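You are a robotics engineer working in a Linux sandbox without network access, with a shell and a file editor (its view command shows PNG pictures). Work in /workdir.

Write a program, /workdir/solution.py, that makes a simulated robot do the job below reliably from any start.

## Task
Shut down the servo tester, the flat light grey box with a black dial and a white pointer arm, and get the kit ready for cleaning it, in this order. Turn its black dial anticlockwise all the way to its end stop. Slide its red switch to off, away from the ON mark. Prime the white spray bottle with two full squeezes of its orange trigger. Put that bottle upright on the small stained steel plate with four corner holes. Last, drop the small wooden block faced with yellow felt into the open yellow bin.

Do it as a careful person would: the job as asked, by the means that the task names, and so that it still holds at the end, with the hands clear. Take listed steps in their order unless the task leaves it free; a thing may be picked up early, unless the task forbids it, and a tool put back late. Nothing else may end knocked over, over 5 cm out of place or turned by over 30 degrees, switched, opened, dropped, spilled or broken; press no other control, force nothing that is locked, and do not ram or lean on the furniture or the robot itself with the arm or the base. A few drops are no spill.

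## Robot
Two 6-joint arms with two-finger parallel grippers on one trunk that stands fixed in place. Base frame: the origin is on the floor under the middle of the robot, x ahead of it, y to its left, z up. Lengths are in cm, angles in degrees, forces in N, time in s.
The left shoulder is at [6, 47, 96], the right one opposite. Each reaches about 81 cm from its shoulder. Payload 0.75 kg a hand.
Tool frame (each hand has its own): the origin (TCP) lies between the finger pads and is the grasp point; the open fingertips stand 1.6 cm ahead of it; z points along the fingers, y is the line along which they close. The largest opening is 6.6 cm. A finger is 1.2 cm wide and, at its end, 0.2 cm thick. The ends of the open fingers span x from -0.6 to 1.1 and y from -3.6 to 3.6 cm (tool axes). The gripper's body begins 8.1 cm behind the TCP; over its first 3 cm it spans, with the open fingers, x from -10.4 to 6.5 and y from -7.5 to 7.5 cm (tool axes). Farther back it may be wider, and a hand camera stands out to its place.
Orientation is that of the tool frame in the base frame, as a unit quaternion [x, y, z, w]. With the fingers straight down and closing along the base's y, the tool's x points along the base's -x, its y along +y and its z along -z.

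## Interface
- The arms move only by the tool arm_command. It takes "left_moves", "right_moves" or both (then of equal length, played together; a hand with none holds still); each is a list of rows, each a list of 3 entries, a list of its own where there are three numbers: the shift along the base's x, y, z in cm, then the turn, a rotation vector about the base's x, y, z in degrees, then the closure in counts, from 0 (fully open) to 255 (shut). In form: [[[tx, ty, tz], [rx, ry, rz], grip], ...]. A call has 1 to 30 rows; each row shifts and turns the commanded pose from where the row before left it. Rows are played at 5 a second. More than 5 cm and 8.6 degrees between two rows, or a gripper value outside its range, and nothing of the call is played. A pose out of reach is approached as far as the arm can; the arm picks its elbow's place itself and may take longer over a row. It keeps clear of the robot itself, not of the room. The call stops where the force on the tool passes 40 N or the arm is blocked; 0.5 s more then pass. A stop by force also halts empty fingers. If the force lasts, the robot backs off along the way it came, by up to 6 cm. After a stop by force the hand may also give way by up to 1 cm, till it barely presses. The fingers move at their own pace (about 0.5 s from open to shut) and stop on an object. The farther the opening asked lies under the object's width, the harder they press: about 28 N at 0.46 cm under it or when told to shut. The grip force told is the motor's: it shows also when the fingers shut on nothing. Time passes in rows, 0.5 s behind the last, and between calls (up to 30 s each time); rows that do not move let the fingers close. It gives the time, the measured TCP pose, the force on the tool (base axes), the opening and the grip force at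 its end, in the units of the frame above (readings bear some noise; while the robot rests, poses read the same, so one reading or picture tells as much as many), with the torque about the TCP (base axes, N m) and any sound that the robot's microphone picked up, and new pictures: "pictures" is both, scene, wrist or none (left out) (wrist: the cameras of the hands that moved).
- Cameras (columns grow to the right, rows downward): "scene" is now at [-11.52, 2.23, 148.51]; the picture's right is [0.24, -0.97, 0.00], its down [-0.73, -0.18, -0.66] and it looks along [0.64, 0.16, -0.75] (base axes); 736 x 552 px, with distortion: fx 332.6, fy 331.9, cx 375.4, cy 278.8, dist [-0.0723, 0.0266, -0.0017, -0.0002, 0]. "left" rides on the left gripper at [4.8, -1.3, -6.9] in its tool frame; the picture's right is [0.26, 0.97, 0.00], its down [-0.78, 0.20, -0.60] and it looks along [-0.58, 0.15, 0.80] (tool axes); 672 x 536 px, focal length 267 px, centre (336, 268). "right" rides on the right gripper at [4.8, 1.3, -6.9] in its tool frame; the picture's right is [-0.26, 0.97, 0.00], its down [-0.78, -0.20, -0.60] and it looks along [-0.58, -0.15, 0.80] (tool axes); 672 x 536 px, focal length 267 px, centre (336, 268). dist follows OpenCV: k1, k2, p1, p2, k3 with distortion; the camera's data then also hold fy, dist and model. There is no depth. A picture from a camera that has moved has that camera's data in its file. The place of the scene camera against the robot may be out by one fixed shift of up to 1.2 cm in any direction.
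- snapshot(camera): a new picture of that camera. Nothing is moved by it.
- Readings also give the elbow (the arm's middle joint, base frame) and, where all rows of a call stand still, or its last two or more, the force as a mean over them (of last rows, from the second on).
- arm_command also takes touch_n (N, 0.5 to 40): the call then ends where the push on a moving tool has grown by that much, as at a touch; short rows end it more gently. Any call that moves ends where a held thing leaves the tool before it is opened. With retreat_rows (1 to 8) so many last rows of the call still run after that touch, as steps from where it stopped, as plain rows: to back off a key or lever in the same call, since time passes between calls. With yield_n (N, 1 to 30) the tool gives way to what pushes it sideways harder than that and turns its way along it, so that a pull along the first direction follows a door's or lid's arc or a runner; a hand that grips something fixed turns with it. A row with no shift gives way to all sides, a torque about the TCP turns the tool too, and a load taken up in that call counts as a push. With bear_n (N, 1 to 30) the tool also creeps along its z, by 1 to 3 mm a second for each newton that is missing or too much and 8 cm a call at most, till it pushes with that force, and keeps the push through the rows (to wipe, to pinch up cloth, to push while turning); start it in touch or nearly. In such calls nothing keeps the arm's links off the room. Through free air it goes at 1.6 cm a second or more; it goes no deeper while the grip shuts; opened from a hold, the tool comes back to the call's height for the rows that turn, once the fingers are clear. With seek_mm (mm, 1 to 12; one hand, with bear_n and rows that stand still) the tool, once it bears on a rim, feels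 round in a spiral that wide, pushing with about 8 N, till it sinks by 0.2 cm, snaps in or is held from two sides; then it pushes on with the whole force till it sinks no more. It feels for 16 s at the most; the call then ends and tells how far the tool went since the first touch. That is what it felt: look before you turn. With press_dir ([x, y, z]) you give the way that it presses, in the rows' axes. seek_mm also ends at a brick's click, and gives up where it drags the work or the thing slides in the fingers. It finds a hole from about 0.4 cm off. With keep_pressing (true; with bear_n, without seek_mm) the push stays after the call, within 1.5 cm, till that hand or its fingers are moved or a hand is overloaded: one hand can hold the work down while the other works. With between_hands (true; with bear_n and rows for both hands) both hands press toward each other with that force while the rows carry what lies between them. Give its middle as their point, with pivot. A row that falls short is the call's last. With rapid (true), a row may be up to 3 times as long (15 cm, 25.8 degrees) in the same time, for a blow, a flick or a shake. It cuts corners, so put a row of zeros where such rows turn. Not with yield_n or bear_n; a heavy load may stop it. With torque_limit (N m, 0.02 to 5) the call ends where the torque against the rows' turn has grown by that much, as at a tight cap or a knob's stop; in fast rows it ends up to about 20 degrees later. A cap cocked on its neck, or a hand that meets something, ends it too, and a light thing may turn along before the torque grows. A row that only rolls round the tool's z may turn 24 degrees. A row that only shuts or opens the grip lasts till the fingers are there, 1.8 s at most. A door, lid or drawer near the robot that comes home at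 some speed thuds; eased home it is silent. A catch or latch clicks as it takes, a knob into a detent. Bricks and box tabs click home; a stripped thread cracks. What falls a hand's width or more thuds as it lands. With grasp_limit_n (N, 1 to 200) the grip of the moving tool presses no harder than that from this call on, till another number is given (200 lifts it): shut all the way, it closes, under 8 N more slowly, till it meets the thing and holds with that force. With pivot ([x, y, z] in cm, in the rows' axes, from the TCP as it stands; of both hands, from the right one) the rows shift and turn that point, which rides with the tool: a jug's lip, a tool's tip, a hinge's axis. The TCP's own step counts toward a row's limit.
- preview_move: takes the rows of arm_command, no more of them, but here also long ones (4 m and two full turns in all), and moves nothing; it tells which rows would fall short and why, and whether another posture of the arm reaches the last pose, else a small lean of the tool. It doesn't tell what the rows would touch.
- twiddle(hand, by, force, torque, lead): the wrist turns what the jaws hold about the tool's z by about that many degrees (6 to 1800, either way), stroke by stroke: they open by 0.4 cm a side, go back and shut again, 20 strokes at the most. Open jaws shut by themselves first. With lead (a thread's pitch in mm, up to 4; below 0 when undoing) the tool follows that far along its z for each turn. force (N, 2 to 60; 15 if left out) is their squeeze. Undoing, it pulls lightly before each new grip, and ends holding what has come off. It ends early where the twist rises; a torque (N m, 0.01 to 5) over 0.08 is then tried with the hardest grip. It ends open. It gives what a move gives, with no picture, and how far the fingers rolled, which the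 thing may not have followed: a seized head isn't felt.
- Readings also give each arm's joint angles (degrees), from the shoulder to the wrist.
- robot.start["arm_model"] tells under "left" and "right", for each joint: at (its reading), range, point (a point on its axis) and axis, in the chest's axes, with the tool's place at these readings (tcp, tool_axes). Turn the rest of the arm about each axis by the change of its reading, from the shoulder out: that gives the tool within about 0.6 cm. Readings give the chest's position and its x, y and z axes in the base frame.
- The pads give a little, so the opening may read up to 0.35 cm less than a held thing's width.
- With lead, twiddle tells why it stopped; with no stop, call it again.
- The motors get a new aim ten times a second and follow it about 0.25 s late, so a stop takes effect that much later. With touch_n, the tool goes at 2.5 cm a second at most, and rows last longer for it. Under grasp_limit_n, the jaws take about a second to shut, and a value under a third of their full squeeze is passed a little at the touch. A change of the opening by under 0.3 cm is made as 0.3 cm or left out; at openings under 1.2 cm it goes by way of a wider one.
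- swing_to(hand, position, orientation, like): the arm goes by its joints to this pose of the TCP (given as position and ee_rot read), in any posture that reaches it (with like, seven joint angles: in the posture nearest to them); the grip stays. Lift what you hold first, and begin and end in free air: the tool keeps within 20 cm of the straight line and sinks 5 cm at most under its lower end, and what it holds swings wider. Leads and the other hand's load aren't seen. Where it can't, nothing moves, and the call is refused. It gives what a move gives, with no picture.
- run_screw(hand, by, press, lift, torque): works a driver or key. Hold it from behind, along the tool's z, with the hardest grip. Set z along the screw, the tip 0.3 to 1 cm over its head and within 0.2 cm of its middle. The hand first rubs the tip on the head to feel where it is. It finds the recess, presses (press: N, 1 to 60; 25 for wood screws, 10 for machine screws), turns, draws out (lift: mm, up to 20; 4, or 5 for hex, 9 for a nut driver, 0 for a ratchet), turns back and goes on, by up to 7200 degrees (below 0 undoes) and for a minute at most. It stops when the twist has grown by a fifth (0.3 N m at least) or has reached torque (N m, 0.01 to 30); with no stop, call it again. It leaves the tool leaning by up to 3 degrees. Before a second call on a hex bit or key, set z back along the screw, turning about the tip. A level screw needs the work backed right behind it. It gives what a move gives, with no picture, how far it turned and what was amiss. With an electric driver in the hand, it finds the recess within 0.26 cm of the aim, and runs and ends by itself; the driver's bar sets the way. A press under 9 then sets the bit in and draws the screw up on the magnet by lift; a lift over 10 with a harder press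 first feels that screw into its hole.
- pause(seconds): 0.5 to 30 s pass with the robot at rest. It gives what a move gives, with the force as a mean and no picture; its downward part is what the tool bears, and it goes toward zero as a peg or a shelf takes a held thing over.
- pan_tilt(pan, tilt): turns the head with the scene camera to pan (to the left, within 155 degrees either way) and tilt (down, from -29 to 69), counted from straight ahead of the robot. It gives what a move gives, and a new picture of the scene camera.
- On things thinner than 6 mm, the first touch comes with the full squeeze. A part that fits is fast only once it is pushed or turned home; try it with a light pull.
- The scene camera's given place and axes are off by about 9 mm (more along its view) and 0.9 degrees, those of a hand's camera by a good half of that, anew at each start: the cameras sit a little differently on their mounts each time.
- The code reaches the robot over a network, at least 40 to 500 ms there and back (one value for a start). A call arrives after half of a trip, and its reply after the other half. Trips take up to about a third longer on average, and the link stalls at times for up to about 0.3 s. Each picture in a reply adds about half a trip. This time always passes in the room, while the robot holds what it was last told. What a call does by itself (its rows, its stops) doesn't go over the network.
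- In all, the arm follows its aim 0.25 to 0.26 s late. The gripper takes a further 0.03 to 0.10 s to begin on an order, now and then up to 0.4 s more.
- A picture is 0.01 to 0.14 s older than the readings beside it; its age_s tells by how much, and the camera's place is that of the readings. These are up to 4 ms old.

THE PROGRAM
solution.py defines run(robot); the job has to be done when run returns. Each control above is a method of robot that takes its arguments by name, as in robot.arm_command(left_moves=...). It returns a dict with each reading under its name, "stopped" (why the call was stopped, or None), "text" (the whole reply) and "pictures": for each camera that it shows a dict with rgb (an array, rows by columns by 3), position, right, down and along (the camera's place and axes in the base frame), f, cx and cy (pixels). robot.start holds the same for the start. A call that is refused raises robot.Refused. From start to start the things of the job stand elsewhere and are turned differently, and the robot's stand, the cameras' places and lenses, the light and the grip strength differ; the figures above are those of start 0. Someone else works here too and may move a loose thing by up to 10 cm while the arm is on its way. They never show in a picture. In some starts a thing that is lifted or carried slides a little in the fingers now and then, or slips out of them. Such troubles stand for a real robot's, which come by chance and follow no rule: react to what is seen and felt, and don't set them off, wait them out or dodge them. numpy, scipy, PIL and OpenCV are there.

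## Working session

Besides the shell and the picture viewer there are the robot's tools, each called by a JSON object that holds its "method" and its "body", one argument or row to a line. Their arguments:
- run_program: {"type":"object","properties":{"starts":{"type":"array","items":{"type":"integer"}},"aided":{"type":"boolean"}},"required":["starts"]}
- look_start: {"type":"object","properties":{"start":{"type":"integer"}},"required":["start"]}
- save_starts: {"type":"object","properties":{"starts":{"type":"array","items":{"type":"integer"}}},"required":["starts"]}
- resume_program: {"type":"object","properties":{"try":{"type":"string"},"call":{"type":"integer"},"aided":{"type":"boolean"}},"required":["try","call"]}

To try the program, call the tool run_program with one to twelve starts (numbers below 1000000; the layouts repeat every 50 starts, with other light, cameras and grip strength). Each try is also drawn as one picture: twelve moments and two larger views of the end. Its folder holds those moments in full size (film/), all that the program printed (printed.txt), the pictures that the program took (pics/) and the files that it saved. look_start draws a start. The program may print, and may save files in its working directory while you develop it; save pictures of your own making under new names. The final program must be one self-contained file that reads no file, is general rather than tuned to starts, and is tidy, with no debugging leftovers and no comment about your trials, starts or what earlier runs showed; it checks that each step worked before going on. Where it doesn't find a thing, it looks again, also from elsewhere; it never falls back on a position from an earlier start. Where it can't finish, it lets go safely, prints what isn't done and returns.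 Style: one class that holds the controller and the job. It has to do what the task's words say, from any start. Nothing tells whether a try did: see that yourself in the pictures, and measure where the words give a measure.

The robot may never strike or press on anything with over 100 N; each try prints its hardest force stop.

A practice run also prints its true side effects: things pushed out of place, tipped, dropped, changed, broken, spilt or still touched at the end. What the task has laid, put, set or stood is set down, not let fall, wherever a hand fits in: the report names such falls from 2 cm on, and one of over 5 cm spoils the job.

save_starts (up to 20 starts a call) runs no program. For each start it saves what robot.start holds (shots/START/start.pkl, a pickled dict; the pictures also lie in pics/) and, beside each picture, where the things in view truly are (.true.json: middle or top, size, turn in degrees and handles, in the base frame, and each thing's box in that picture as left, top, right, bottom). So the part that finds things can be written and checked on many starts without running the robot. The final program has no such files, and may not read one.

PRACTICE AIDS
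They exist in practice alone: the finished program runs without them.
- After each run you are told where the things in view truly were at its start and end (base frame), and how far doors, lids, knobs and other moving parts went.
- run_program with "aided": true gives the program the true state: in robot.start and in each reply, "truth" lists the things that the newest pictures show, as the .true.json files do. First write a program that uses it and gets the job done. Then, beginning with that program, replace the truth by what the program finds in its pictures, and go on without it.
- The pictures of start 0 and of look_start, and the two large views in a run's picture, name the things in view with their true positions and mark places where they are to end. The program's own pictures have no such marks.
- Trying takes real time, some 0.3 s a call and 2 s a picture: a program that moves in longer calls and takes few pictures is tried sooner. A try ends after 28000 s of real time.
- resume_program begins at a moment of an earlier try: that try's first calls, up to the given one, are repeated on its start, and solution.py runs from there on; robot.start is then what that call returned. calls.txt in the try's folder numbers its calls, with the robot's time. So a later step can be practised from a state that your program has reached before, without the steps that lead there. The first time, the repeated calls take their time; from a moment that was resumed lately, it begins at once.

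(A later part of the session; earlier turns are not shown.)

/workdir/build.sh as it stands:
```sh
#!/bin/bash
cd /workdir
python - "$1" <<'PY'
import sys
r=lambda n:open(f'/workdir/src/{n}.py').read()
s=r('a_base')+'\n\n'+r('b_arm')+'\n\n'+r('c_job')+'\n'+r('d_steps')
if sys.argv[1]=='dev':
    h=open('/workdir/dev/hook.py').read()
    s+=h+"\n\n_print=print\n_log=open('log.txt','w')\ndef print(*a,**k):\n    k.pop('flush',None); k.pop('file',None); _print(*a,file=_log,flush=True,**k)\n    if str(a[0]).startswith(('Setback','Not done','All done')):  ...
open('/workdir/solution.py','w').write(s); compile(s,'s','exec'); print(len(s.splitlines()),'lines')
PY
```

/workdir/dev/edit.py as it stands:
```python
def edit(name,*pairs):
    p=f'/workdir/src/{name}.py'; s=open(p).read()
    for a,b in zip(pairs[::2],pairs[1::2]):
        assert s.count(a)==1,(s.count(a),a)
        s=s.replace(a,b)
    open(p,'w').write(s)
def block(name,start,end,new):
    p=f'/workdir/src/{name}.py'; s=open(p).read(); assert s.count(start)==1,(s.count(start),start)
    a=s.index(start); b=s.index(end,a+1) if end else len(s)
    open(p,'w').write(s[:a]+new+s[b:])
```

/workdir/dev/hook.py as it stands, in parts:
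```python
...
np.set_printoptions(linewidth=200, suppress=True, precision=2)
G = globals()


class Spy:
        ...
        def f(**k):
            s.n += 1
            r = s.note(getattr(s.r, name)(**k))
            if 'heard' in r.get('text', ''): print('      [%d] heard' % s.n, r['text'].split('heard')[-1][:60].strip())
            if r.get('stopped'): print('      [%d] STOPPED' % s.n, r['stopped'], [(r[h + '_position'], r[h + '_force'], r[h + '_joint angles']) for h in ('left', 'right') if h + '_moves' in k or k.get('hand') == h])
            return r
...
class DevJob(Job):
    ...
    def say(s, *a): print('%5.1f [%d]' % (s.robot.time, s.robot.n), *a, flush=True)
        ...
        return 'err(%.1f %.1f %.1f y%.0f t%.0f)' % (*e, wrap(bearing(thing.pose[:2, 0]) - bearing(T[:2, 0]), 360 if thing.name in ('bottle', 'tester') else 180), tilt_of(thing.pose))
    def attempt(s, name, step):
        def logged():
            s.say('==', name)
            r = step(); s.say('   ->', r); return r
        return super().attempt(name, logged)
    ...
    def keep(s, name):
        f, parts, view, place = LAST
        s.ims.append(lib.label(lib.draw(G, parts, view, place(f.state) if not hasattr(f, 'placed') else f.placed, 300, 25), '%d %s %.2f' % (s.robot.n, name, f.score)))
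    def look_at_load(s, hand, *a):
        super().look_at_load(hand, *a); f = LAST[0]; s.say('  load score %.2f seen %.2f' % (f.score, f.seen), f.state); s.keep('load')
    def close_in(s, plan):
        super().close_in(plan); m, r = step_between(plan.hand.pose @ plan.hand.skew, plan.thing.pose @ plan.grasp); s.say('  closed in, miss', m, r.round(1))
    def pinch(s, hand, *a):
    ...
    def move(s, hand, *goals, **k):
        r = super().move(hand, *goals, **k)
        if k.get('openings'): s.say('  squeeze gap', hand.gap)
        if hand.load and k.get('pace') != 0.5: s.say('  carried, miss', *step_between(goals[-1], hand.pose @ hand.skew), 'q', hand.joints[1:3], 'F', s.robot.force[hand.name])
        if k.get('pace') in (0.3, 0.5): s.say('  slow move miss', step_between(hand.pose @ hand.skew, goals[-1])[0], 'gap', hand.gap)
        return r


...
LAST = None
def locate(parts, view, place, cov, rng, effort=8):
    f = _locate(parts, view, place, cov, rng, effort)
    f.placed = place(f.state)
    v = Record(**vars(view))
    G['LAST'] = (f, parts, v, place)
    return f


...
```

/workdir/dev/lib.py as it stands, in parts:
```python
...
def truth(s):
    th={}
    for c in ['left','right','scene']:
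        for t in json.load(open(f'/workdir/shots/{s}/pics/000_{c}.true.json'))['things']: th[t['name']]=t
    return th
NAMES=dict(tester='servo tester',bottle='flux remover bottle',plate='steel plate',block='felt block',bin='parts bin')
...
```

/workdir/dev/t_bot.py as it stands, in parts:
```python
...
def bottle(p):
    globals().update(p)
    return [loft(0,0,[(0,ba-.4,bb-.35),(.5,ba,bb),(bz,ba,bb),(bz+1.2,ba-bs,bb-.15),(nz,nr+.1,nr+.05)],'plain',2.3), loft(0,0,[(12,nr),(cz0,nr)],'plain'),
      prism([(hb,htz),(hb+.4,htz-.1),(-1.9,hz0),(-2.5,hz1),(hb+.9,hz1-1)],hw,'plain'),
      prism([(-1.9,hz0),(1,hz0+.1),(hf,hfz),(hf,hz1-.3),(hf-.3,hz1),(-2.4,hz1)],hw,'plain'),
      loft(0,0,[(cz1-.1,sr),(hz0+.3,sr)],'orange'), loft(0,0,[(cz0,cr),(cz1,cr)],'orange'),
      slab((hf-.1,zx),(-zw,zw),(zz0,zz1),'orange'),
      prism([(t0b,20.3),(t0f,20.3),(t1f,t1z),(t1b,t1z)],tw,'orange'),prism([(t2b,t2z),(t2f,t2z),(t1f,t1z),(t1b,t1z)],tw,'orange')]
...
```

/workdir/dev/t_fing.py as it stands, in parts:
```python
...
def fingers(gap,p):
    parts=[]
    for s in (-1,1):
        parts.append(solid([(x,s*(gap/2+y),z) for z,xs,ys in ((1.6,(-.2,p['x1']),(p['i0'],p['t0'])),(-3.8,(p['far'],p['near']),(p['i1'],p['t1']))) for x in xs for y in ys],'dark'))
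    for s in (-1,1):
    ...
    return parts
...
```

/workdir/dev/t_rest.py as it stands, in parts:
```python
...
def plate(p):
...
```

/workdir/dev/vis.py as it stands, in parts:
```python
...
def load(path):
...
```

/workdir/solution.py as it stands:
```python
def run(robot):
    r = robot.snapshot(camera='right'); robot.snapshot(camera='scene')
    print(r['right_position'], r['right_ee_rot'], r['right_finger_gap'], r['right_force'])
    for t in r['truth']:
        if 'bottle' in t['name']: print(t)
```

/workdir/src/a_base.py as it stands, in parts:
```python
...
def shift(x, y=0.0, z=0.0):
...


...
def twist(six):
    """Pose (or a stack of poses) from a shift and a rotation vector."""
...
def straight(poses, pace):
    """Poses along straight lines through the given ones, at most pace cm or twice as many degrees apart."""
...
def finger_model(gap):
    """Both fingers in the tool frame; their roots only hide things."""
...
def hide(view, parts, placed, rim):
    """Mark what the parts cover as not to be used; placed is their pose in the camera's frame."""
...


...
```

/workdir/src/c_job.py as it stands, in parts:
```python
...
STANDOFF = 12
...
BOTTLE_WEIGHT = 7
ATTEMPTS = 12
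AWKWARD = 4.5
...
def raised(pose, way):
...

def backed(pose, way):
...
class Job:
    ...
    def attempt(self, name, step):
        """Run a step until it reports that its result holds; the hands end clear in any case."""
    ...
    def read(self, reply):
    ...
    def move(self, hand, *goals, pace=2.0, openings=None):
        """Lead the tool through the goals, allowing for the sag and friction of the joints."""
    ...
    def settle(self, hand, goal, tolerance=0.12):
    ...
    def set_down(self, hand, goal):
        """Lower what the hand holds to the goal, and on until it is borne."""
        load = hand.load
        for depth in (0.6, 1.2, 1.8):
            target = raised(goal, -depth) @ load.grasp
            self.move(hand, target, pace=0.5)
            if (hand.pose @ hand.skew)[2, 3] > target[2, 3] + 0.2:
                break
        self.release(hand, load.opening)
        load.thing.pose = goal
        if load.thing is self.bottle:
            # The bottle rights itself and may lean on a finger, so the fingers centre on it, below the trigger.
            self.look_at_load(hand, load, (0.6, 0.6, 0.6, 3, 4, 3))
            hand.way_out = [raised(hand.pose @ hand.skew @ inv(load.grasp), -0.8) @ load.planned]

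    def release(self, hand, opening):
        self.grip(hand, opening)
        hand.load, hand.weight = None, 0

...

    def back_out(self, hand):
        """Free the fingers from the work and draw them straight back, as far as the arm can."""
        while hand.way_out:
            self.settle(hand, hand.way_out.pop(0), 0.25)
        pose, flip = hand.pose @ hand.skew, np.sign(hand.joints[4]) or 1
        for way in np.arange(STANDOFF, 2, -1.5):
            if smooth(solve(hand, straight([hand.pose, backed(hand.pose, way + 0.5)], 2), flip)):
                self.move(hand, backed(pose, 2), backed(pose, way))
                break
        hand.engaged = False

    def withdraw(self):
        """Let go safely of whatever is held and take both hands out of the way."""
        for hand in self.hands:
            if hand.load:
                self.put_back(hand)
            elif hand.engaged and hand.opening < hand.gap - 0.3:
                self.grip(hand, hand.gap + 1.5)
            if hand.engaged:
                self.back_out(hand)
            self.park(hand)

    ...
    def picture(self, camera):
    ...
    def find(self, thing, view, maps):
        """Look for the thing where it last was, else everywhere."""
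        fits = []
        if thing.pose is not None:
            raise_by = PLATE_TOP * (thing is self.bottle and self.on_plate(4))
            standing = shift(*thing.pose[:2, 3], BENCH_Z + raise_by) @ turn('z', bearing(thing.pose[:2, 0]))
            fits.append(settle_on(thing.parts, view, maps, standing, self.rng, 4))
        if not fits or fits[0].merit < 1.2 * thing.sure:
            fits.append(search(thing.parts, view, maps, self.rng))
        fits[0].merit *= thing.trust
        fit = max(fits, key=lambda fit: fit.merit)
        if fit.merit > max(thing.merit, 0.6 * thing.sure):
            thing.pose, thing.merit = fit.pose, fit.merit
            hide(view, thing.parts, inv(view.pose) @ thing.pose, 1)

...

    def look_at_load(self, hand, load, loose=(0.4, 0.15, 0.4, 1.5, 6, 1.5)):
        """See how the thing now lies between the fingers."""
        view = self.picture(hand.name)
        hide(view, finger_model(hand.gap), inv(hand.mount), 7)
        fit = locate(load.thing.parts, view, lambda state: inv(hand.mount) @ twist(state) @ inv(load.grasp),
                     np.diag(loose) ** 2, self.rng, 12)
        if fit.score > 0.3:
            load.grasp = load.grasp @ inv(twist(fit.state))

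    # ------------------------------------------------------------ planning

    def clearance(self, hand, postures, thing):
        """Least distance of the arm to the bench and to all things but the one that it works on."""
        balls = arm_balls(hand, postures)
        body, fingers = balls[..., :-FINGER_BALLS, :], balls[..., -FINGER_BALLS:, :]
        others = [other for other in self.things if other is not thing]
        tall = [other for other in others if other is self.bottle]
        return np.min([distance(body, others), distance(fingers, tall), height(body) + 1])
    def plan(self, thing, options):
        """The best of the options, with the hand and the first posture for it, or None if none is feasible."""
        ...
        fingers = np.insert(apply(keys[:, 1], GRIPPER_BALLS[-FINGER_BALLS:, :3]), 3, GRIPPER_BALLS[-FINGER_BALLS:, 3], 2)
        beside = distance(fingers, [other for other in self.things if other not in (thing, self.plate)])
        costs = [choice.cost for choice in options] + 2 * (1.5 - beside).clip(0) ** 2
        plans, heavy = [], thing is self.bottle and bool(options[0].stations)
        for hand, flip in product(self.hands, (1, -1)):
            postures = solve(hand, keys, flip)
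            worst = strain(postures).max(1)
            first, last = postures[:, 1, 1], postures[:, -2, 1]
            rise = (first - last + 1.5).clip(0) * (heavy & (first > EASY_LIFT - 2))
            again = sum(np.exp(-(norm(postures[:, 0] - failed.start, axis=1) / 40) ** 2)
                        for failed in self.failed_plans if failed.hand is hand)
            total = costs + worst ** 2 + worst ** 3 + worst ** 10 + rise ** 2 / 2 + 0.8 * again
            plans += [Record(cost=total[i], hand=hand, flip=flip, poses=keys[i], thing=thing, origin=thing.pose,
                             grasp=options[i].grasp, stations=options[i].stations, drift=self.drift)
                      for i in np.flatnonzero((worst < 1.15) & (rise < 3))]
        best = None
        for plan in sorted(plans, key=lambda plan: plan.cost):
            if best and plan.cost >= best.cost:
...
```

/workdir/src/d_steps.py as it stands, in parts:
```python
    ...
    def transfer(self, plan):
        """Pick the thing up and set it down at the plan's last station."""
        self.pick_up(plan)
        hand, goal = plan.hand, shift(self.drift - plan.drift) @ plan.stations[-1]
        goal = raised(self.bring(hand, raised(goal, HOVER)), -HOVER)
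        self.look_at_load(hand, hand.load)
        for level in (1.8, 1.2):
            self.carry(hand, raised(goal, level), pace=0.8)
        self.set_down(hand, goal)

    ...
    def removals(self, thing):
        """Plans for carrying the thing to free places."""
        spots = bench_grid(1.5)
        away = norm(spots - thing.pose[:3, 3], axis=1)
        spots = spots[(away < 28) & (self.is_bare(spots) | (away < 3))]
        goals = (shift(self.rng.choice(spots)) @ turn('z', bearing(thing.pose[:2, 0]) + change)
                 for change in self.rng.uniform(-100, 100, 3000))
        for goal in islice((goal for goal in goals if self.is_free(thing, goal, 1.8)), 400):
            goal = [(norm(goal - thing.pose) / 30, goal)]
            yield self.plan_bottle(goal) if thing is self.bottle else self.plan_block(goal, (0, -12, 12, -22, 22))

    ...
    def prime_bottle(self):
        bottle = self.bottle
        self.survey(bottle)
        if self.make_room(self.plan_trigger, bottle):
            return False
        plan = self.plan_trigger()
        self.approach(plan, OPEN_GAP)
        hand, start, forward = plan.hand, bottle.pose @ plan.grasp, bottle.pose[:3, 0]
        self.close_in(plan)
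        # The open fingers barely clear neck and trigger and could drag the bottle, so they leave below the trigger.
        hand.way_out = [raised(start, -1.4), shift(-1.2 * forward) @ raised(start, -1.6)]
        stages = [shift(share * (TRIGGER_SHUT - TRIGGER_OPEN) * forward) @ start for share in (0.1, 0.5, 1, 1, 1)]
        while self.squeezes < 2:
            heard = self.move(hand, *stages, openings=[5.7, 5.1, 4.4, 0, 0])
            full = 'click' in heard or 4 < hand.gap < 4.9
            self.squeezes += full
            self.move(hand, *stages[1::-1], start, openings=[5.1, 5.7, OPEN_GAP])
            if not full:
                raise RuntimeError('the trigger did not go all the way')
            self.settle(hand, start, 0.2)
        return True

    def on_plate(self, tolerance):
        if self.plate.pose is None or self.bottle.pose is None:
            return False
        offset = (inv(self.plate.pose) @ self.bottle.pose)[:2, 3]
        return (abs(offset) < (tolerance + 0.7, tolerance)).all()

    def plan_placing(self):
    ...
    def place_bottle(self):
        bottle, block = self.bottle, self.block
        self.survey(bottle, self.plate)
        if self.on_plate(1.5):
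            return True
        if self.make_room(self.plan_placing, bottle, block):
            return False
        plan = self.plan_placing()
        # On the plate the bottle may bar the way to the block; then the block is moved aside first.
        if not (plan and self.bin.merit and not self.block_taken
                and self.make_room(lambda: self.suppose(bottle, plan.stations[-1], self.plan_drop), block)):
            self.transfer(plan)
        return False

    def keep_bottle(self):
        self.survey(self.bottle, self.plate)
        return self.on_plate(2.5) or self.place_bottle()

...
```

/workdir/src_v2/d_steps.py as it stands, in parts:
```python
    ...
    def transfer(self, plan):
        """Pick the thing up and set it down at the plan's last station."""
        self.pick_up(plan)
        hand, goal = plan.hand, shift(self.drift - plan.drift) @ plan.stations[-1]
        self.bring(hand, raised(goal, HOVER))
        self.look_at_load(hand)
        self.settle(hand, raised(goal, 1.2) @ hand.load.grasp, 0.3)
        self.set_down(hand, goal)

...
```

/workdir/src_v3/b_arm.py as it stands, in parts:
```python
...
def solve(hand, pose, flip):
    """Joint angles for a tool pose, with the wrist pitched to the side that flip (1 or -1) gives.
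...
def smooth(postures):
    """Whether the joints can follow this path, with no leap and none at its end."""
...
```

```bash
cd /workdir && python - <<'E'
import sys; sys.path.insert(0,'dev')
from edit import *
block('c_job',"        if load.thing is self.bottle:\n            # The bottle rights","    def release(",'''        if load.thing is self.bottle:
            self.bottle.pose = hand.pose @ hand.skew @ inv(load.grasp)
            hand.way_out = [raised(load.planned, -0.8)]

''')
block('c_job','    def back_out(self','    def withdraw(','''    def leave_bottle(self, hand):
        """The bottle may lean on a finger, which would drag it along: follow it till it stands free between them."""
        grasps, hand.way_out = hand.way_out + 3 * hand.way_out[-1:], []
        for grasp in grasps:
            self.bottle.pose = self.see_at_hand(hand, self.bottle, (0.5, 1, 0.6, 3, 4, 3))
            pose = hand.pose @ hand.skew
            miss = (self.bottle.pose @ grasp - pose)[:3, 3]
            if norm(miss) < 0.45:
                break
            self.settle(hand, shift(miss) @ pose, 0.25)

    def back_out(self, hand):
        """Free the fingers from the work and draw them straight back, as far as the arm can."""
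        self.leave_bottle(hand)
        pose, flip = hand.pose @ hand.skew, np.sign(hand.joints[4]) or 1
        for way in np.arange(STANDOFF, 2, -1.5):
            if smooth(solve(hand, straight([hand.pose, backed(hand.pose, way + 0.5)], 2), flip)):
                self.move(hand, backed(pose, 2), backed(pose, way))
                break
        hand.engaged = False

''')
block('c_job','    def look_at_load(','    # ------------------------------------------------------------ planning','''    def see_at_hand(self, hand, thing, loose):
        """The pose of a thing between the fingers, which may have given way by loose (tool axes)."""
        view, tool = self.picture(hand.name), hand.pose @ hand.skew
        hide(view, finger_model(hand.gap), inv(hand.mount), 7)
        held = inv(tool) @ thing.pose
        fit = locate(thing.parts, view, lambda state: inv(hand.mount) @ twist(state) @ held,
                     np.diag(loose) ** 2, self.rng, 24)
        return tool @ twist(fit.state) @ held if fit.score > 0.3 else thing.pose

    def look_at_load(self, hand):
        """See how the thing now lies between the fingers."""
        thing = hand.load.thing
        thing.pose = self.see_at_hand(hand, thing, (0.4, 0.15, 0.4, 1.5, 6, 1.5))
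        hand.load.grasp = inv(thing.pose) @ hand.pose @ hand.skew

''')
edit('c_job','ATTEMPTS = 12','ATTEMPTS = 20',
'''            rise = (first - last + 1.5).clip(0) * (heavy & (first > EASY_LIFT - 2))
''','''            rise = (first + np.maximum(1.5, first / 8 - 1) - last).clip(0) * (heavy & (first > EASY_LIFT - 2))
''','''        self.release(hand, load.opening)
        load.thing.pose = goal
        if load.thing is self.bottle:
            self.bottle.pose = hand.pose @ hand.skew @ inv(load.grasp)
''','''        self.release(hand, load.opening)
        load.thing.pose = hand.pose @ hand.skew @ inv(load.grasp)
        if load.thing is self.bottle:
''')
s=open('src/d_steps.py').read().replace('self.look_at_load(hand, hand.load)','self.look_at_load(hand)'); open('src/d_steps.py','w').write(s)
edit('d_steps','''        offset = (inv(self.plate.pose) @ self.bottle.pose)[:2, 3]
        return (abs(offset) < (tolerance + 0.7, tolerance)).all()
''','''        return norm((self.bottle.pose - self.plate.pose)[:2, 3]) < tolerance
''','self.on_plate(1.5)','self.on_plate(2.2)','self.on_plate(2.5)','self.on_plate(3)','1.8)), 400):','1.8)), 700):',
'self.rng.uniform(-100, 100, 3000)','self.rng.uniform(-100, 100, 5000)',
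'''        # The open fingers barely clear neck and trigger and could drag the bottle, so they leave below the trigger.
        hand.way_out = [raised(start, -1.4), shift(-1.2 * forward) @ raised(start, -1.6)]
''','''        # The open fingers barely clear neck and trigger, so they leave below the trigger, centred on the neck.
        hand.way_out = [raised(plan.grasp, -1.4), shift(-1.2, 0, -1.6) @ plan.grasp]
''')
s=open('src/c_job.py').read().replace('self.on_plate(4)','self.on_plate(4.5)'); open('src/c_job.py','w').write(s)
s=open('dev/hook.py').read()
s=s.replace('''    def look_at_load(s, hand, *a):
        super().look_at_load(hand, *a); f = LAST[0]; s.say('  load score %.2f seen %.2f' % (f.score, f.seen), f.state); s.keep('load')
''','''    def see_at_hand(s, hand, thing, *a):
        r = super().see_at_hand(hand, thing, *a); f = LAST[0]; s.say('  load score %.2f seen %.2f' % (f.score, f.seen), f.state.round(1), s.bot() if thing is s.bottle else ''); s.keep('load'); return r
    def bot(s):
        b, t = s.robot.truth.get(lib.NAMES['bottle']), s.robot.truth.get(lib.NAMES['bottle'] + ' trigger')
        return 'true %s yaw %s tilt %s' % (np.round(b['centre'], 1), b.get('yaw'), b.get('tilt')) if b else ''
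''')
s=s.replace("s.say('  squeeze gap', hand.gap)","s.say('  squeeze gap', hand.gap, 'miss', (inv(goals[-1]) @ hand.pose @ hand.skew)[:3, 3].round(1), s.bot())")
s=s.replace("s.say('  closed in, miss', m, r.round(1))","s.say('  closed in, miss', m, r.round(1), s.bot() if plan.thing is s.bottle else '')")
s=s.replace('''    def attempt(s, name, step):
''','''    def attempt(s, name, step):
        if ONLY and not any(w in name for w in ONLY): return True
''').replace("G = globals()\n","G = globals()\nONLY = []\n")
open('dev/hook.py','w').write(s)
s=open('build.sh').read().replace('python - "$1"','python - "$@"').replace("if sys.argv[1]=='dev':","if sys.argv[1:2]==['dev']:").replace("h=open('/workdir/dev/hook.py').read()","h=open('/workdir/dev/hook.py').read().replace('ONLY = []','ONLY = %r'%sys.argv[2:])")
open('build.sh','w').write(s)
E
grep -n "def set_down" -A16 src/c_job.py; ./build.sh dev prime
```

```text
233:    def set_down(self, hand, goal):
234-        """Lower what the hand holds to the goal, and on until it is borne."""
235-        load = hand.load
236-        for depth in (0.6, 1.2, 1.8):
237-            target = raised(goal, -depth) @ load.grasp
238-            self.move(hand, target, pace=0.5)
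239-            if (hand.pose @ hand.skew)[2, 3] > target[2, 3] + 0.2:
240-                break
241-        self.release(hand, load.opening)
242-        load.thing.pose = hand.pose @ hand.skew @ inv(load.grasp)
243-        if load.thing is self.bottle:
244-            hand.way_out = [raised(load.planned, -0.8)]
245-
246-    def release(self, hand, opening):
247-        self.grip(hand, opening)
248-        hand.load, hand.weight = None, 0
249-
1542 lines
```

{"method": "run_program", "body": {
  "starts": [22,10,12,14],
  "aided": true
}}

```text
start 22: the program ran to its end; ended at 88 s after 75 calls; force stops 0; side effects: none; picture: runs/032_start22/film.png
truly, at the start (base frame, cm): servo dial middle [57.4, -26.1, 94.3], turned to 80.0 degrees (shut 0.0, open 120.0); servo tester switch middle [55.6, -22.6, 93.8], slid to 1.0 (shut 0.0, open 1.0); flux remover bottle trigger middle [56.7, -0.9, 108.0], turned to -0.0 degrees (shut 0.0, open 20.0); flux remover bottle middle [59.8, -0.8, 101.2], turned 1.0 degrees; steel plate middle [62.0, 12.0, 90.2], turned -90.0 degrees; felt block middle [49.4, 12.1, 91.8], turned 91.0 degrees; parts bin middle [54.1, 35.2, 92.6], turned 46.0 degrees; wire brush middle [51.5, -82.0, 92.0], turned -88.0 degrees
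truly, at the end (base frame, cm): servo dial middle [57.4, -26.1, 94.3], turned to 80.0 degrees (shut 0.0, open 120.0); servo tester switch middle [55.6, -22.6, 93.8], slid to 1.0 (shut 0.0, open 1.0); flux remover bottle trigger middle [51.1, -1.7, 108.0], turned to -0.0 degrees (shut 0.0, open 20.0); flux remover bottle middle [54.1, -2.4, 101.2], turned -13.0 degrees; steel plate middle [62.0, 12.0, 90.2], turned -90.0 degrees; felt block middle [49.4, 12.1, 91.8], turned 91.0 degrees; parts bin middle [54.1, 35.2, 92.6], turned 46.0 degrees; vice screw bar middle [38.6, 77.0, 94.6], turned to 0.0 degrees (shut 0.0, open 200.0); vice jaw middle [46.1, 77.0, 97.0], slid to 0.0 (shut 0.0, open 8.0); sanding block middle [54.0, 56.0, 91.5], turned -85.0 degrees; servo horn middle [58.6, -34.8, 95.8], turned to 20.0 degrees (shut -70.0, open 70.0); sweep key middle [54.5, -29.2, 93.4], slid to -0.0 (shut 0.0, open 0.2)
truly, parts that move: servo dial turns from 0 (shut) to 120 (open) degrees: 80 at the start, 80 to 80 on the way, 80 at the end; servo tester switch slides from 0 (shut) to 10 (open) mm: 10 at the start, 10 to 10 on the way, 10 at the end; flux remover bottle trigger turns from 0 (shut) to 20 (open) degrees: -0 at the start, -0 to 20 on the way, -0 at the end; servo horn turns from -70 (shut) to 70 (open) degrees: 20 at the start, 20 to 20 on the way, 20 at the end; sweep key slides from 0 (shut) to 2 (open) mm: -0 at the start, -0 to -0 on the way, -0 at the end; vice screw bar turns from 0 (shut) to 200 (open) degrees: 0 at the start, 0 to 0 on the way, 0 at the end; vice jaw slides from 0 (shut) to 80 (open) mm: 0 at the start, 0 to 0 on the way, 0 at the end; test key slides from 0 (shut) to 2 (open) mm: -0 at the start, -0 to -0 on the way, -0 at the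 end
All done.

start 10: the program ran to its end; ended at 42 s after 36 calls; force stops 0; side effects: none; picture: runs/032_start10/film.png
truly, at the start (base frame, cm): servo dial middle [57.4, -26.1, 94.3], turned to 80.0 degrees (shut 0.0, open 120.0); servo tester switch middle [55.6, -22.6, 93.8], slid to 1.0 (shut 0.0, open 1.0); flux remover bottle trigger middle [47.7, -4.9, 108.0], turned to -0.0 degrees (shut 0.0, open 20.0); flux remover bottle middle [49.6, -2.5, 101.2], turned 49.0 degrees; steel plate middle [62.6, 16.4, 90.2], turned -81.0 degrees; felt block middle [50.8, 20.1, 91.8], turned -148.0 degrees; parts bin middle [66.0, 37.6, 92.6], turned -32.0 degrees; wire brush middle [51.5, -82.0, 92.0], turned -88.0 degrees
truly, at the end (base frame, cm): servo dial middle [57.4, -26.1, 94.3], turned to 80.0 degrees (shut 0.0, open 120.0); servo tester switch middle [55.6, -22.6, 93.8], slid to 1.0 (shut 0.0, open 1.0); flux remover bottle trigger middle [47.2, -5.2, 108.0], turned to -0.0 degrees (shut 0.0, open 20.0); flux remover bottle middle [49.2, -2.8, 101.2], turned 49.0 degrees; steel plate middle [62.6, 16.4, 90.2], turned -81.0 degrees; felt block middle [50.8, 20.1, 91.8], turned -148.0 degrees; parts bin middle [66.0, 37.6, 92.6], turned -32.0 degrees; vice screw bar middle [38.6, 77.0, 94.6], turned to 0.0 degrees (shut 0.0, open 200.0); vice jaw middle [46.1, 77.0, 97.0], slid to 0.0 (shut 0.0, open 8.0); sanding block middle [54.0, 56.0, 91.5], turned -85.0 degrees; servo horn middle [58.6, -34.8, 95.8], turned to 20.0 degrees (shut -70.0, open 70.0); sweep key middle [54.5, -29.2, 93.4], slid to -0.0 (shut 0.0, open 0.2)
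truly, parts that move: servo dial turns from 0 (shut) to 120 (open) degrees: 80 at the start, 80 to 80 on the way, 80 at the end; servo tester switch slides from 0 (shut) to 10 (open) mm: 10 at the start, 10 to 10 on the way, 10 at the end; flux remover bottle trigger turns from 0 (shut) to 20 (open) degrees: -0 at the start, -0 to 20 on the way, -0 at the end; servo horn turns from -70 (shut) to 70 (open) degrees: 20 at the start, 20 to 20 on the way, 20 at the end; sweep key slides from 0 (shut) to 2 (open) mm: -0 at the start, -0 to -0 on the way, -0 at the end; vice jaw slides from 0 (shut) to 80 (open) mm: 0 at the start, 0 to 0 on the way, 0 at the end; vice screw bar turns from 0 (shut) to 200 (open) degrees: 0 at the start, 0 to 0 on the way, 0 at the end
All done.

start 12: the program ran to its end; ended at 49 s after 35 calls; force stops 0; side effects: none; picture: runs/032_start12/film.png
truly, at the start (base frame, cm): servo dial middle [42.4, -31.1, 94.3], turned to 80.0 degrees (shut 0.0, open 120.0); servo tester switch middle [40.6, -27.6, 93.8], slid to 1.0 (shut 0.0, open 1.0); flux remover bottle trigger middle [32.6, -14.7, 108.0], turned to -0.0 degrees (shut 0.0, open 20.0); flux remover bottle middle [32.7, -17.8, 101.2], turned -88.0 degrees; steel plate middle [47.0, 7.0, 90.2], turned -90.0 degrees; felt block middle [37.1, -4.8, 91.8], turned 122.0 degrees; parts bin middle [37.5, 22.0, 92.6], turned -37.0 degrees; sanding block middle [39.0, 51.0, 91.5], turned -85.0 degrees; sweep key middle [39.5, -34.2, 93.4], slid to -0.0 (shut 0.0, open 0.2); servo horn middle [43.6, -39.8, 95.8], turned to 20.1 degrees (shut -70.0, open 70.0); vice jaw middle [31.1, 72.0, 97.0], slid to 0.0 (shut 0.0, open 8.0); servo tester middle [43.0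, -35.0, 92.7], turned -90.0 degrees; vice screw bar middle [23.6, 72.0, 94.6], turned to 0.0 degrees (shut 0.0, open 200.0); printed panel middle [52.0, 51.0, 90.6], turned -87.0 degrees; servo middle [60.6, 53.0, 92.0], turned -96.0 degrees; servo middle [60.6, 60.5, 92.0], turned -88.0 degrees
truly, at the end (base frame, cm): servo dial middle [42.4, -31.1, 94.3], turned to 80.0 degrees (shut 0.0, open 120.0); servo tester switch middle [40.6, -27.6, 93.8], slid to 1.0 (shut 0.0, open 1.0); flux remover bottle trigger middle [32.6, -13.6, 108.0], turned to -0.0 degrees (shut 0.0, open 20.0); flux remover bottle middle [32.6, -16.7, 101.2], turned -88.0 degrees; steel plate middle [47.0, 7.0, 90.2], turned -90.0 degrees; felt block middle [37.1, -4.8, 91.8], turned 122.0 degrees; parts bin middle [37.5, 22.0, 92.6], turned -37.0 degrees; sanding block middle [39.0, 51.0, 91.5], turned -85.0 degrees; vice jaw middle [31.1, 72.0, 97.0], slid to 0.0 (shut 0.0, open 8.0); servo horn middle [43.6, -39.8, 95.8], turned to 20.0 degrees (shut -70.0, open 70.0); vice screw bar middle [23.6, 72.0, 94.6], turned to 0.0 degrees (shut 0.0, open 200.0); sweep key middle [39.5, -34.2, 93.4], slid to -0.0 (shut 0.0, open 0.2); servo tester middle [43.0, -35.0, 92.7], turned -90.0 degrees; printed panel middle [52.0, 51.0, 90.6], turned -87.0 degrees; test key middle [57.9, -46.0, 93.0], slid to -0.0 (shut 0.0, open 0.2); spare fuse middle [58.0, -55.5, 91.8], turned -90.0 degrees
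truly, parts that move: servo dial turns from 0 (shut) to 120 (open) degrees: 80 at the start, 80 to 80 on the way, 80 at the end; servo tester switch slides from 0 (shut) to 10 (open) mm: 10 at the start, 10 to 10 on the way, 10 at the end; flux remover bottle trigger turns from 0 (shut) to 20 (open) degrees: -0 at the start, -0 to 20 on the way, -0 at the end; sweep key slides from 0 (shut) to 2 (open) mm: -0 at the start, -0 to -0 on the way, -0 at the end; servo horn turns from -70 (shut) to 70 (open) degrees: 20.1 at the start, 20 to 20.1 on the way, 20 at the end; vice jaw slides from 0 (shut) to 80 (open) mm: 0 at the start, 0 to 0 on the way, 0 at the end; vice screw bar turns from 0 (shut) to 200 (open) degrees: 0 at the start, 0 to 0 on the way, 0 at the end; test key slides from 0 (shut) to 2 (open) mm: -0 at the start, -0 to -0 on the way, -0 at the end
All done.

start 14: the program ran to its end; ended at 44 s after 35 calls; force stops 0; side effects: none; picture: runs/032_start14/film.png
truly, at the start (base frame, cm): servo dial middle [37.4, -36.1, 94.3], turned to 80.0 degrees (shut 0.0, open 120.0); servo tester switch middle [35.6, -32.6, 93.8], slid to 1.0 (shut 0.0, open 1.0); flux remover bottle trigger middle [50.3, -11.4, 108.0], turned to -0.0 degrees (shut 0.0, open 20.0); flux remover bottle middle [47.2, -11.2, 101.2], turned 175.0 degrees; steel plate middle [42.0, 2.0, 90.2], turned -90.0 degrees; felt block middle [30.5, 5.7, 91.8], turned -19.0 degrees; parts bin middle [40.8, 24.2, 92.6], turned 83.0 degrees; sanding block middle [34.0, 46.0, 91.5], turned -85.0 degrees; vice jaw middle [26.1, 67.0, 97.0], slid to 0.0 (shut 0.0, open 8.0); sweep key middle [34.5, -39.2, 93.4], slid to -0.0 (shut 0.0, open 0.2); printed panel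 middle [47.0, 46.0, 90.6], turned -87.0 degrees; vice screw bar middle [18.6, 67.0, 94.6], turned to 0.0 degrees (shut 0.0, open 200.0); servo tester middle [38.0, -40.0, 92.7], turned -90.0 degrees; servo horn middle [38.6, -44.8, 95.8], turned to 20.1 degrees (shut -70.0, open 70.0); servo middle [55.6, 48.0, 92.0], turned -96.0 degrees; servo middle [55.6, 55.5, 92.0], turned -88.0 degrees
truly, at the end (base frame, cm): servo dial middle [37.4, -36.1, 94.3], turned to 80.0 degrees (shut 0.0, open 120.0); servo tester switch middle [35.6, -32.6, 93.8], slid to 1.0 (shut 0.0, open 1.0); flux remover bottle middle [47.5, -11.1, 101.2], turned 176.0 degrees; steel plate middle [42.0, 2.0, 90.2], turned -90.0 degrees; felt block middle [30.5, 5.7, 91.8], turned -19.0 degrees; parts bin middle [40.8, 24.2, 92.6], turned 83.0 degrees; servo horn middle [38.6, -44.8, 95.8], turned to 20.0 degrees (shut -70.0, open 70.0); vice jaw middle [26.1, 67.0, 97.0], slid to 0.0 (shut 0.0, open 8.0); sanding block middle [34.0, 46.0, 91.5], turned -85.0 degrees; sweep key middle [34.5, -39.2, 93.4], slid to -0.0 (shut 0.0, open 0.2); vice screw bar middle [18.6, 67.0, 94.6], turned to 0.0 degrees (shut 0.0, open 200.0); servo tester middle [38.0, -40.0, 92.7], turned -90.0 degrees; printed panel middle [47.0, 46.0, 90.6], turned -87.0 degrees; test key middle [52.9, -51.0, 93.0], slid to -0.0 (shut 0.0, open 0.2); spare fuse middle [53.0, -60.5, 91.8], turned -90.0 degrees; spare fuse middle [53.0, -65.0, 91.8], turned -90.0 degrees
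truly, parts that move: servo dial turns from 0 (shut) to 120 (open) degrees: 80 at the start, 80 to 80 on the way, 80 at the end; servo tester switch slides from 0 (shut) to 10 (open) mm: 10 at the start, 10 to 10 on the way, 10 at the end; flux remover bottle trigger turns from 0 (shut) to 20 (open) degrees: -0 at the start, -0 to 20 on the way, -0 at the end; vice jaw slides from 0 (shut) to 80 (open) mm: 0 at the start, 0 to 0 on the way, 0 at the end; sweep key slides from 0 (shut) to 2 (open) mm: -0 at the start, -0 to -0 on the way, -0 at the end; vice screw bar turns from 0 (shut) to 200 (open) degrees: 0 at the start, 0 to 0 on the way, 0 at the end; servo horn turns from -70 (shut) to 70 (open) degrees: 20.1 at the start, 20 to 20.1 on the way, 20 at the end; test key slides from 0 (shut) to 2 (open) mm: -0 at the start, -0 to -0 on the way, -0 at the end
All done.
```

```bash
cd /workdir && for s in 22 10 12 14; do echo "## $s"; grep "plan \|closed\|squeeze\|load" runs/032_start$s/log.txt | tail -10 | sed -e 's/^ *[0-9.]* //; s/score //; s/  */ /g; s/\[ /[/g; s/ \]/]/g; s/closed in, miss.*true/closed/' | cut -c1-130; done
```

```text
## 22
[35] load 0.48 seen 0.99 [-0.1 0.1 -0.2 -0. 0.6 0.7] true [55. -2.5 101.2] yaw -11.0 tilt 0
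[41] plan bottle right flip 1 cost 0.24 heading 78 lean 88 [17. 24. 93. 102. 64. -119.] goal 
[57] closed [55. -2.5 101.2] yaw -11.0 tilt 0
[58] squeeze gap 4.58 miss [-0.1 -0.2 -0.1] true [54.8 -2.6 101.4] yaw -11.0 tilt 2
[59] squeeze gap 6.6 miss [0.4 0.3 0.1] true [54.4 -2.4 101.2] yaw -12.0 tilt 0
[61] squeeze gap 4.75 miss [-0.3 -0. -0.1] true [54.6 -2.5 101.4] yaw -12.0 tilt 3
[62] squeeze gap 6.6 miss [0.3 0.2 0.1] true [54.3 -2.4 101.3] yaw -13.0 tilt 1
[65] load 0.43 seen 0.78 [-0. 0.2 -0. 0.4 0.6 2.] true [54.5 -2.4 101.4] yaw -13.0 tilt 2
[67] load 0.41 seen 0.92 [0. 0.5 -0.1 0.6 -0.6 -1.5] true [54.1 -2.4 101.2] yaw -13.0 tilt 0
[71] load 0.40 seen 0.81 [0. -0.1 0. 0. -0. -0.3] true [54.1 -2.4 101.2] yaw -13.0 tilt 0
## 10
[5] plan bottle left flip -1 cost 0.22 heading -43 lean 88 [54. 10. 115. 21. -35. -17.] goal 
[20] closed [49.6 -2.5 101.2] yaw 49.0 tilt 0
[21] squeeze gap 4.4 miss [-0.1 0.2 -0.] true [49.6 -2.5 101.4] yaw 50.0 tilt 2
[22] squeeze gap 6.59 miss [0.1 -0.2 -0.1] true [49.4 -2.7 101.2] yaw 49.0 tilt 0
[23] squeeze gap 4.29 miss [0.1 -0. 0.1] true [49.6 -2.6 101.4] yaw 49.0 tilt 2
[24] squeeze gap 6.59 miss [0.1 -0.2 -0.1] true [49.3 -2.8 101.3] yaw 49.0 tilt 1
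[26] load 0.37 seen 0.79 [-0.3 -0.4 -0.3 -1.5 0.5 -1.9] true [49.4 -2.7 101.3] yaw 49.0 tilt 1
[29] load 0.42 seen 0.96 [-0.2 -0.3 0. -1. 0.8 -0.8] true [49.2 -2.8 101.2] yaw 49.0 tilt 0
[32] load 0.39 seen 0.89 [-0.1 0.1 0. 0.1 -0.2 0.2] true [49.2 -2.8 101.2] yaw 49.0 tilt 0
## 12
[5] plan bottle right flip 1 cost 0.14 heading 1 lean 88 [104. 2. 126. -80. 99. 129.] goal 
[21] closed [32.7 -17.8 101.2] yaw -88.0 tilt 0
[22] squeeze gap 4.5 miss [-0. -0.2 0.1] true [32.8 -17.6 101.4] yaw -88.0 tilt 3
[23] squeeze gap 6.6 miss [0.2 0.1 -0.1] true [32.6 -17.3 101.3] yaw -89.0 tilt 1
[25] squeeze gap 4.55 miss [-0.1 -0. -0.] true [32.7 -17.4 101.4] yaw -89.0 tilt 3
[26] squeeze gap 6.6 miss [0.1 0.1 -0.] true [32.6 -17.1 101.4] yaw -89.0 tilt 2
[27] load 0.41 seen 0.83 [-0.1 0.4 -0.1 0.8 0.4 2.4] true [32.7 -17.1 101.4] yaw -89.0 tilt 2
[30] load 0.38 seen 0.96 [-0.2 0.7 0. 0.1 1.2 -0.2] true [32.6 -16.7 101.2] yaw -88.0 tilt 0
## 14
[5] plan bottle right flip 1 cost 0.12 heading 85 lean 88 [3. 19. 101. 92. 83. -120.] goal 
[21] closed [47.2 -11.2 101.2] yaw 175.0 tilt 0
[22] squeeze gap 4.56 miss [0.1 -0.4 0.1] true [47.7 -11.1 101.3] yaw 176.0 tilt 1
[23] squeeze gap 6.6 miss [-0.1 0.2 -0.] true [47.5 -11.1 101.3] yaw 176.0 tilt 1
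[25] squeeze gap 4.6 miss [0. -0. -0.1] true [47.4 -11.1 101.3] yaw 176.0 tilt 1
[26] squeeze gap 6.6 miss [0. 0.2 0.1] true [47.4 -11.1 101.3] yaw 176.0 tilt 1
[27] load 0.35 seen 0.82 [-0.2 -0.1 0.2 -1.5 0.2 -1.8] true [47.4 -11.1 101.3] yaw 176.0 tilt 1
[29] load 0.35 seen 0.86 [0.2 -0.2 0. -1.1 -0.7 -0.5] true [47.5 -11.1 101.2] yaw 176.0 tilt 0
[31] load 0.37 seen 0.89 [-0.1 -0. 0.1 0.7 0.2 0.5] true [47.5 -11.1 101.2] yaw 176.0 tilt 0
```

```bash
cd /workdir && ./build.sh dev
```

```text
1542 lines
```

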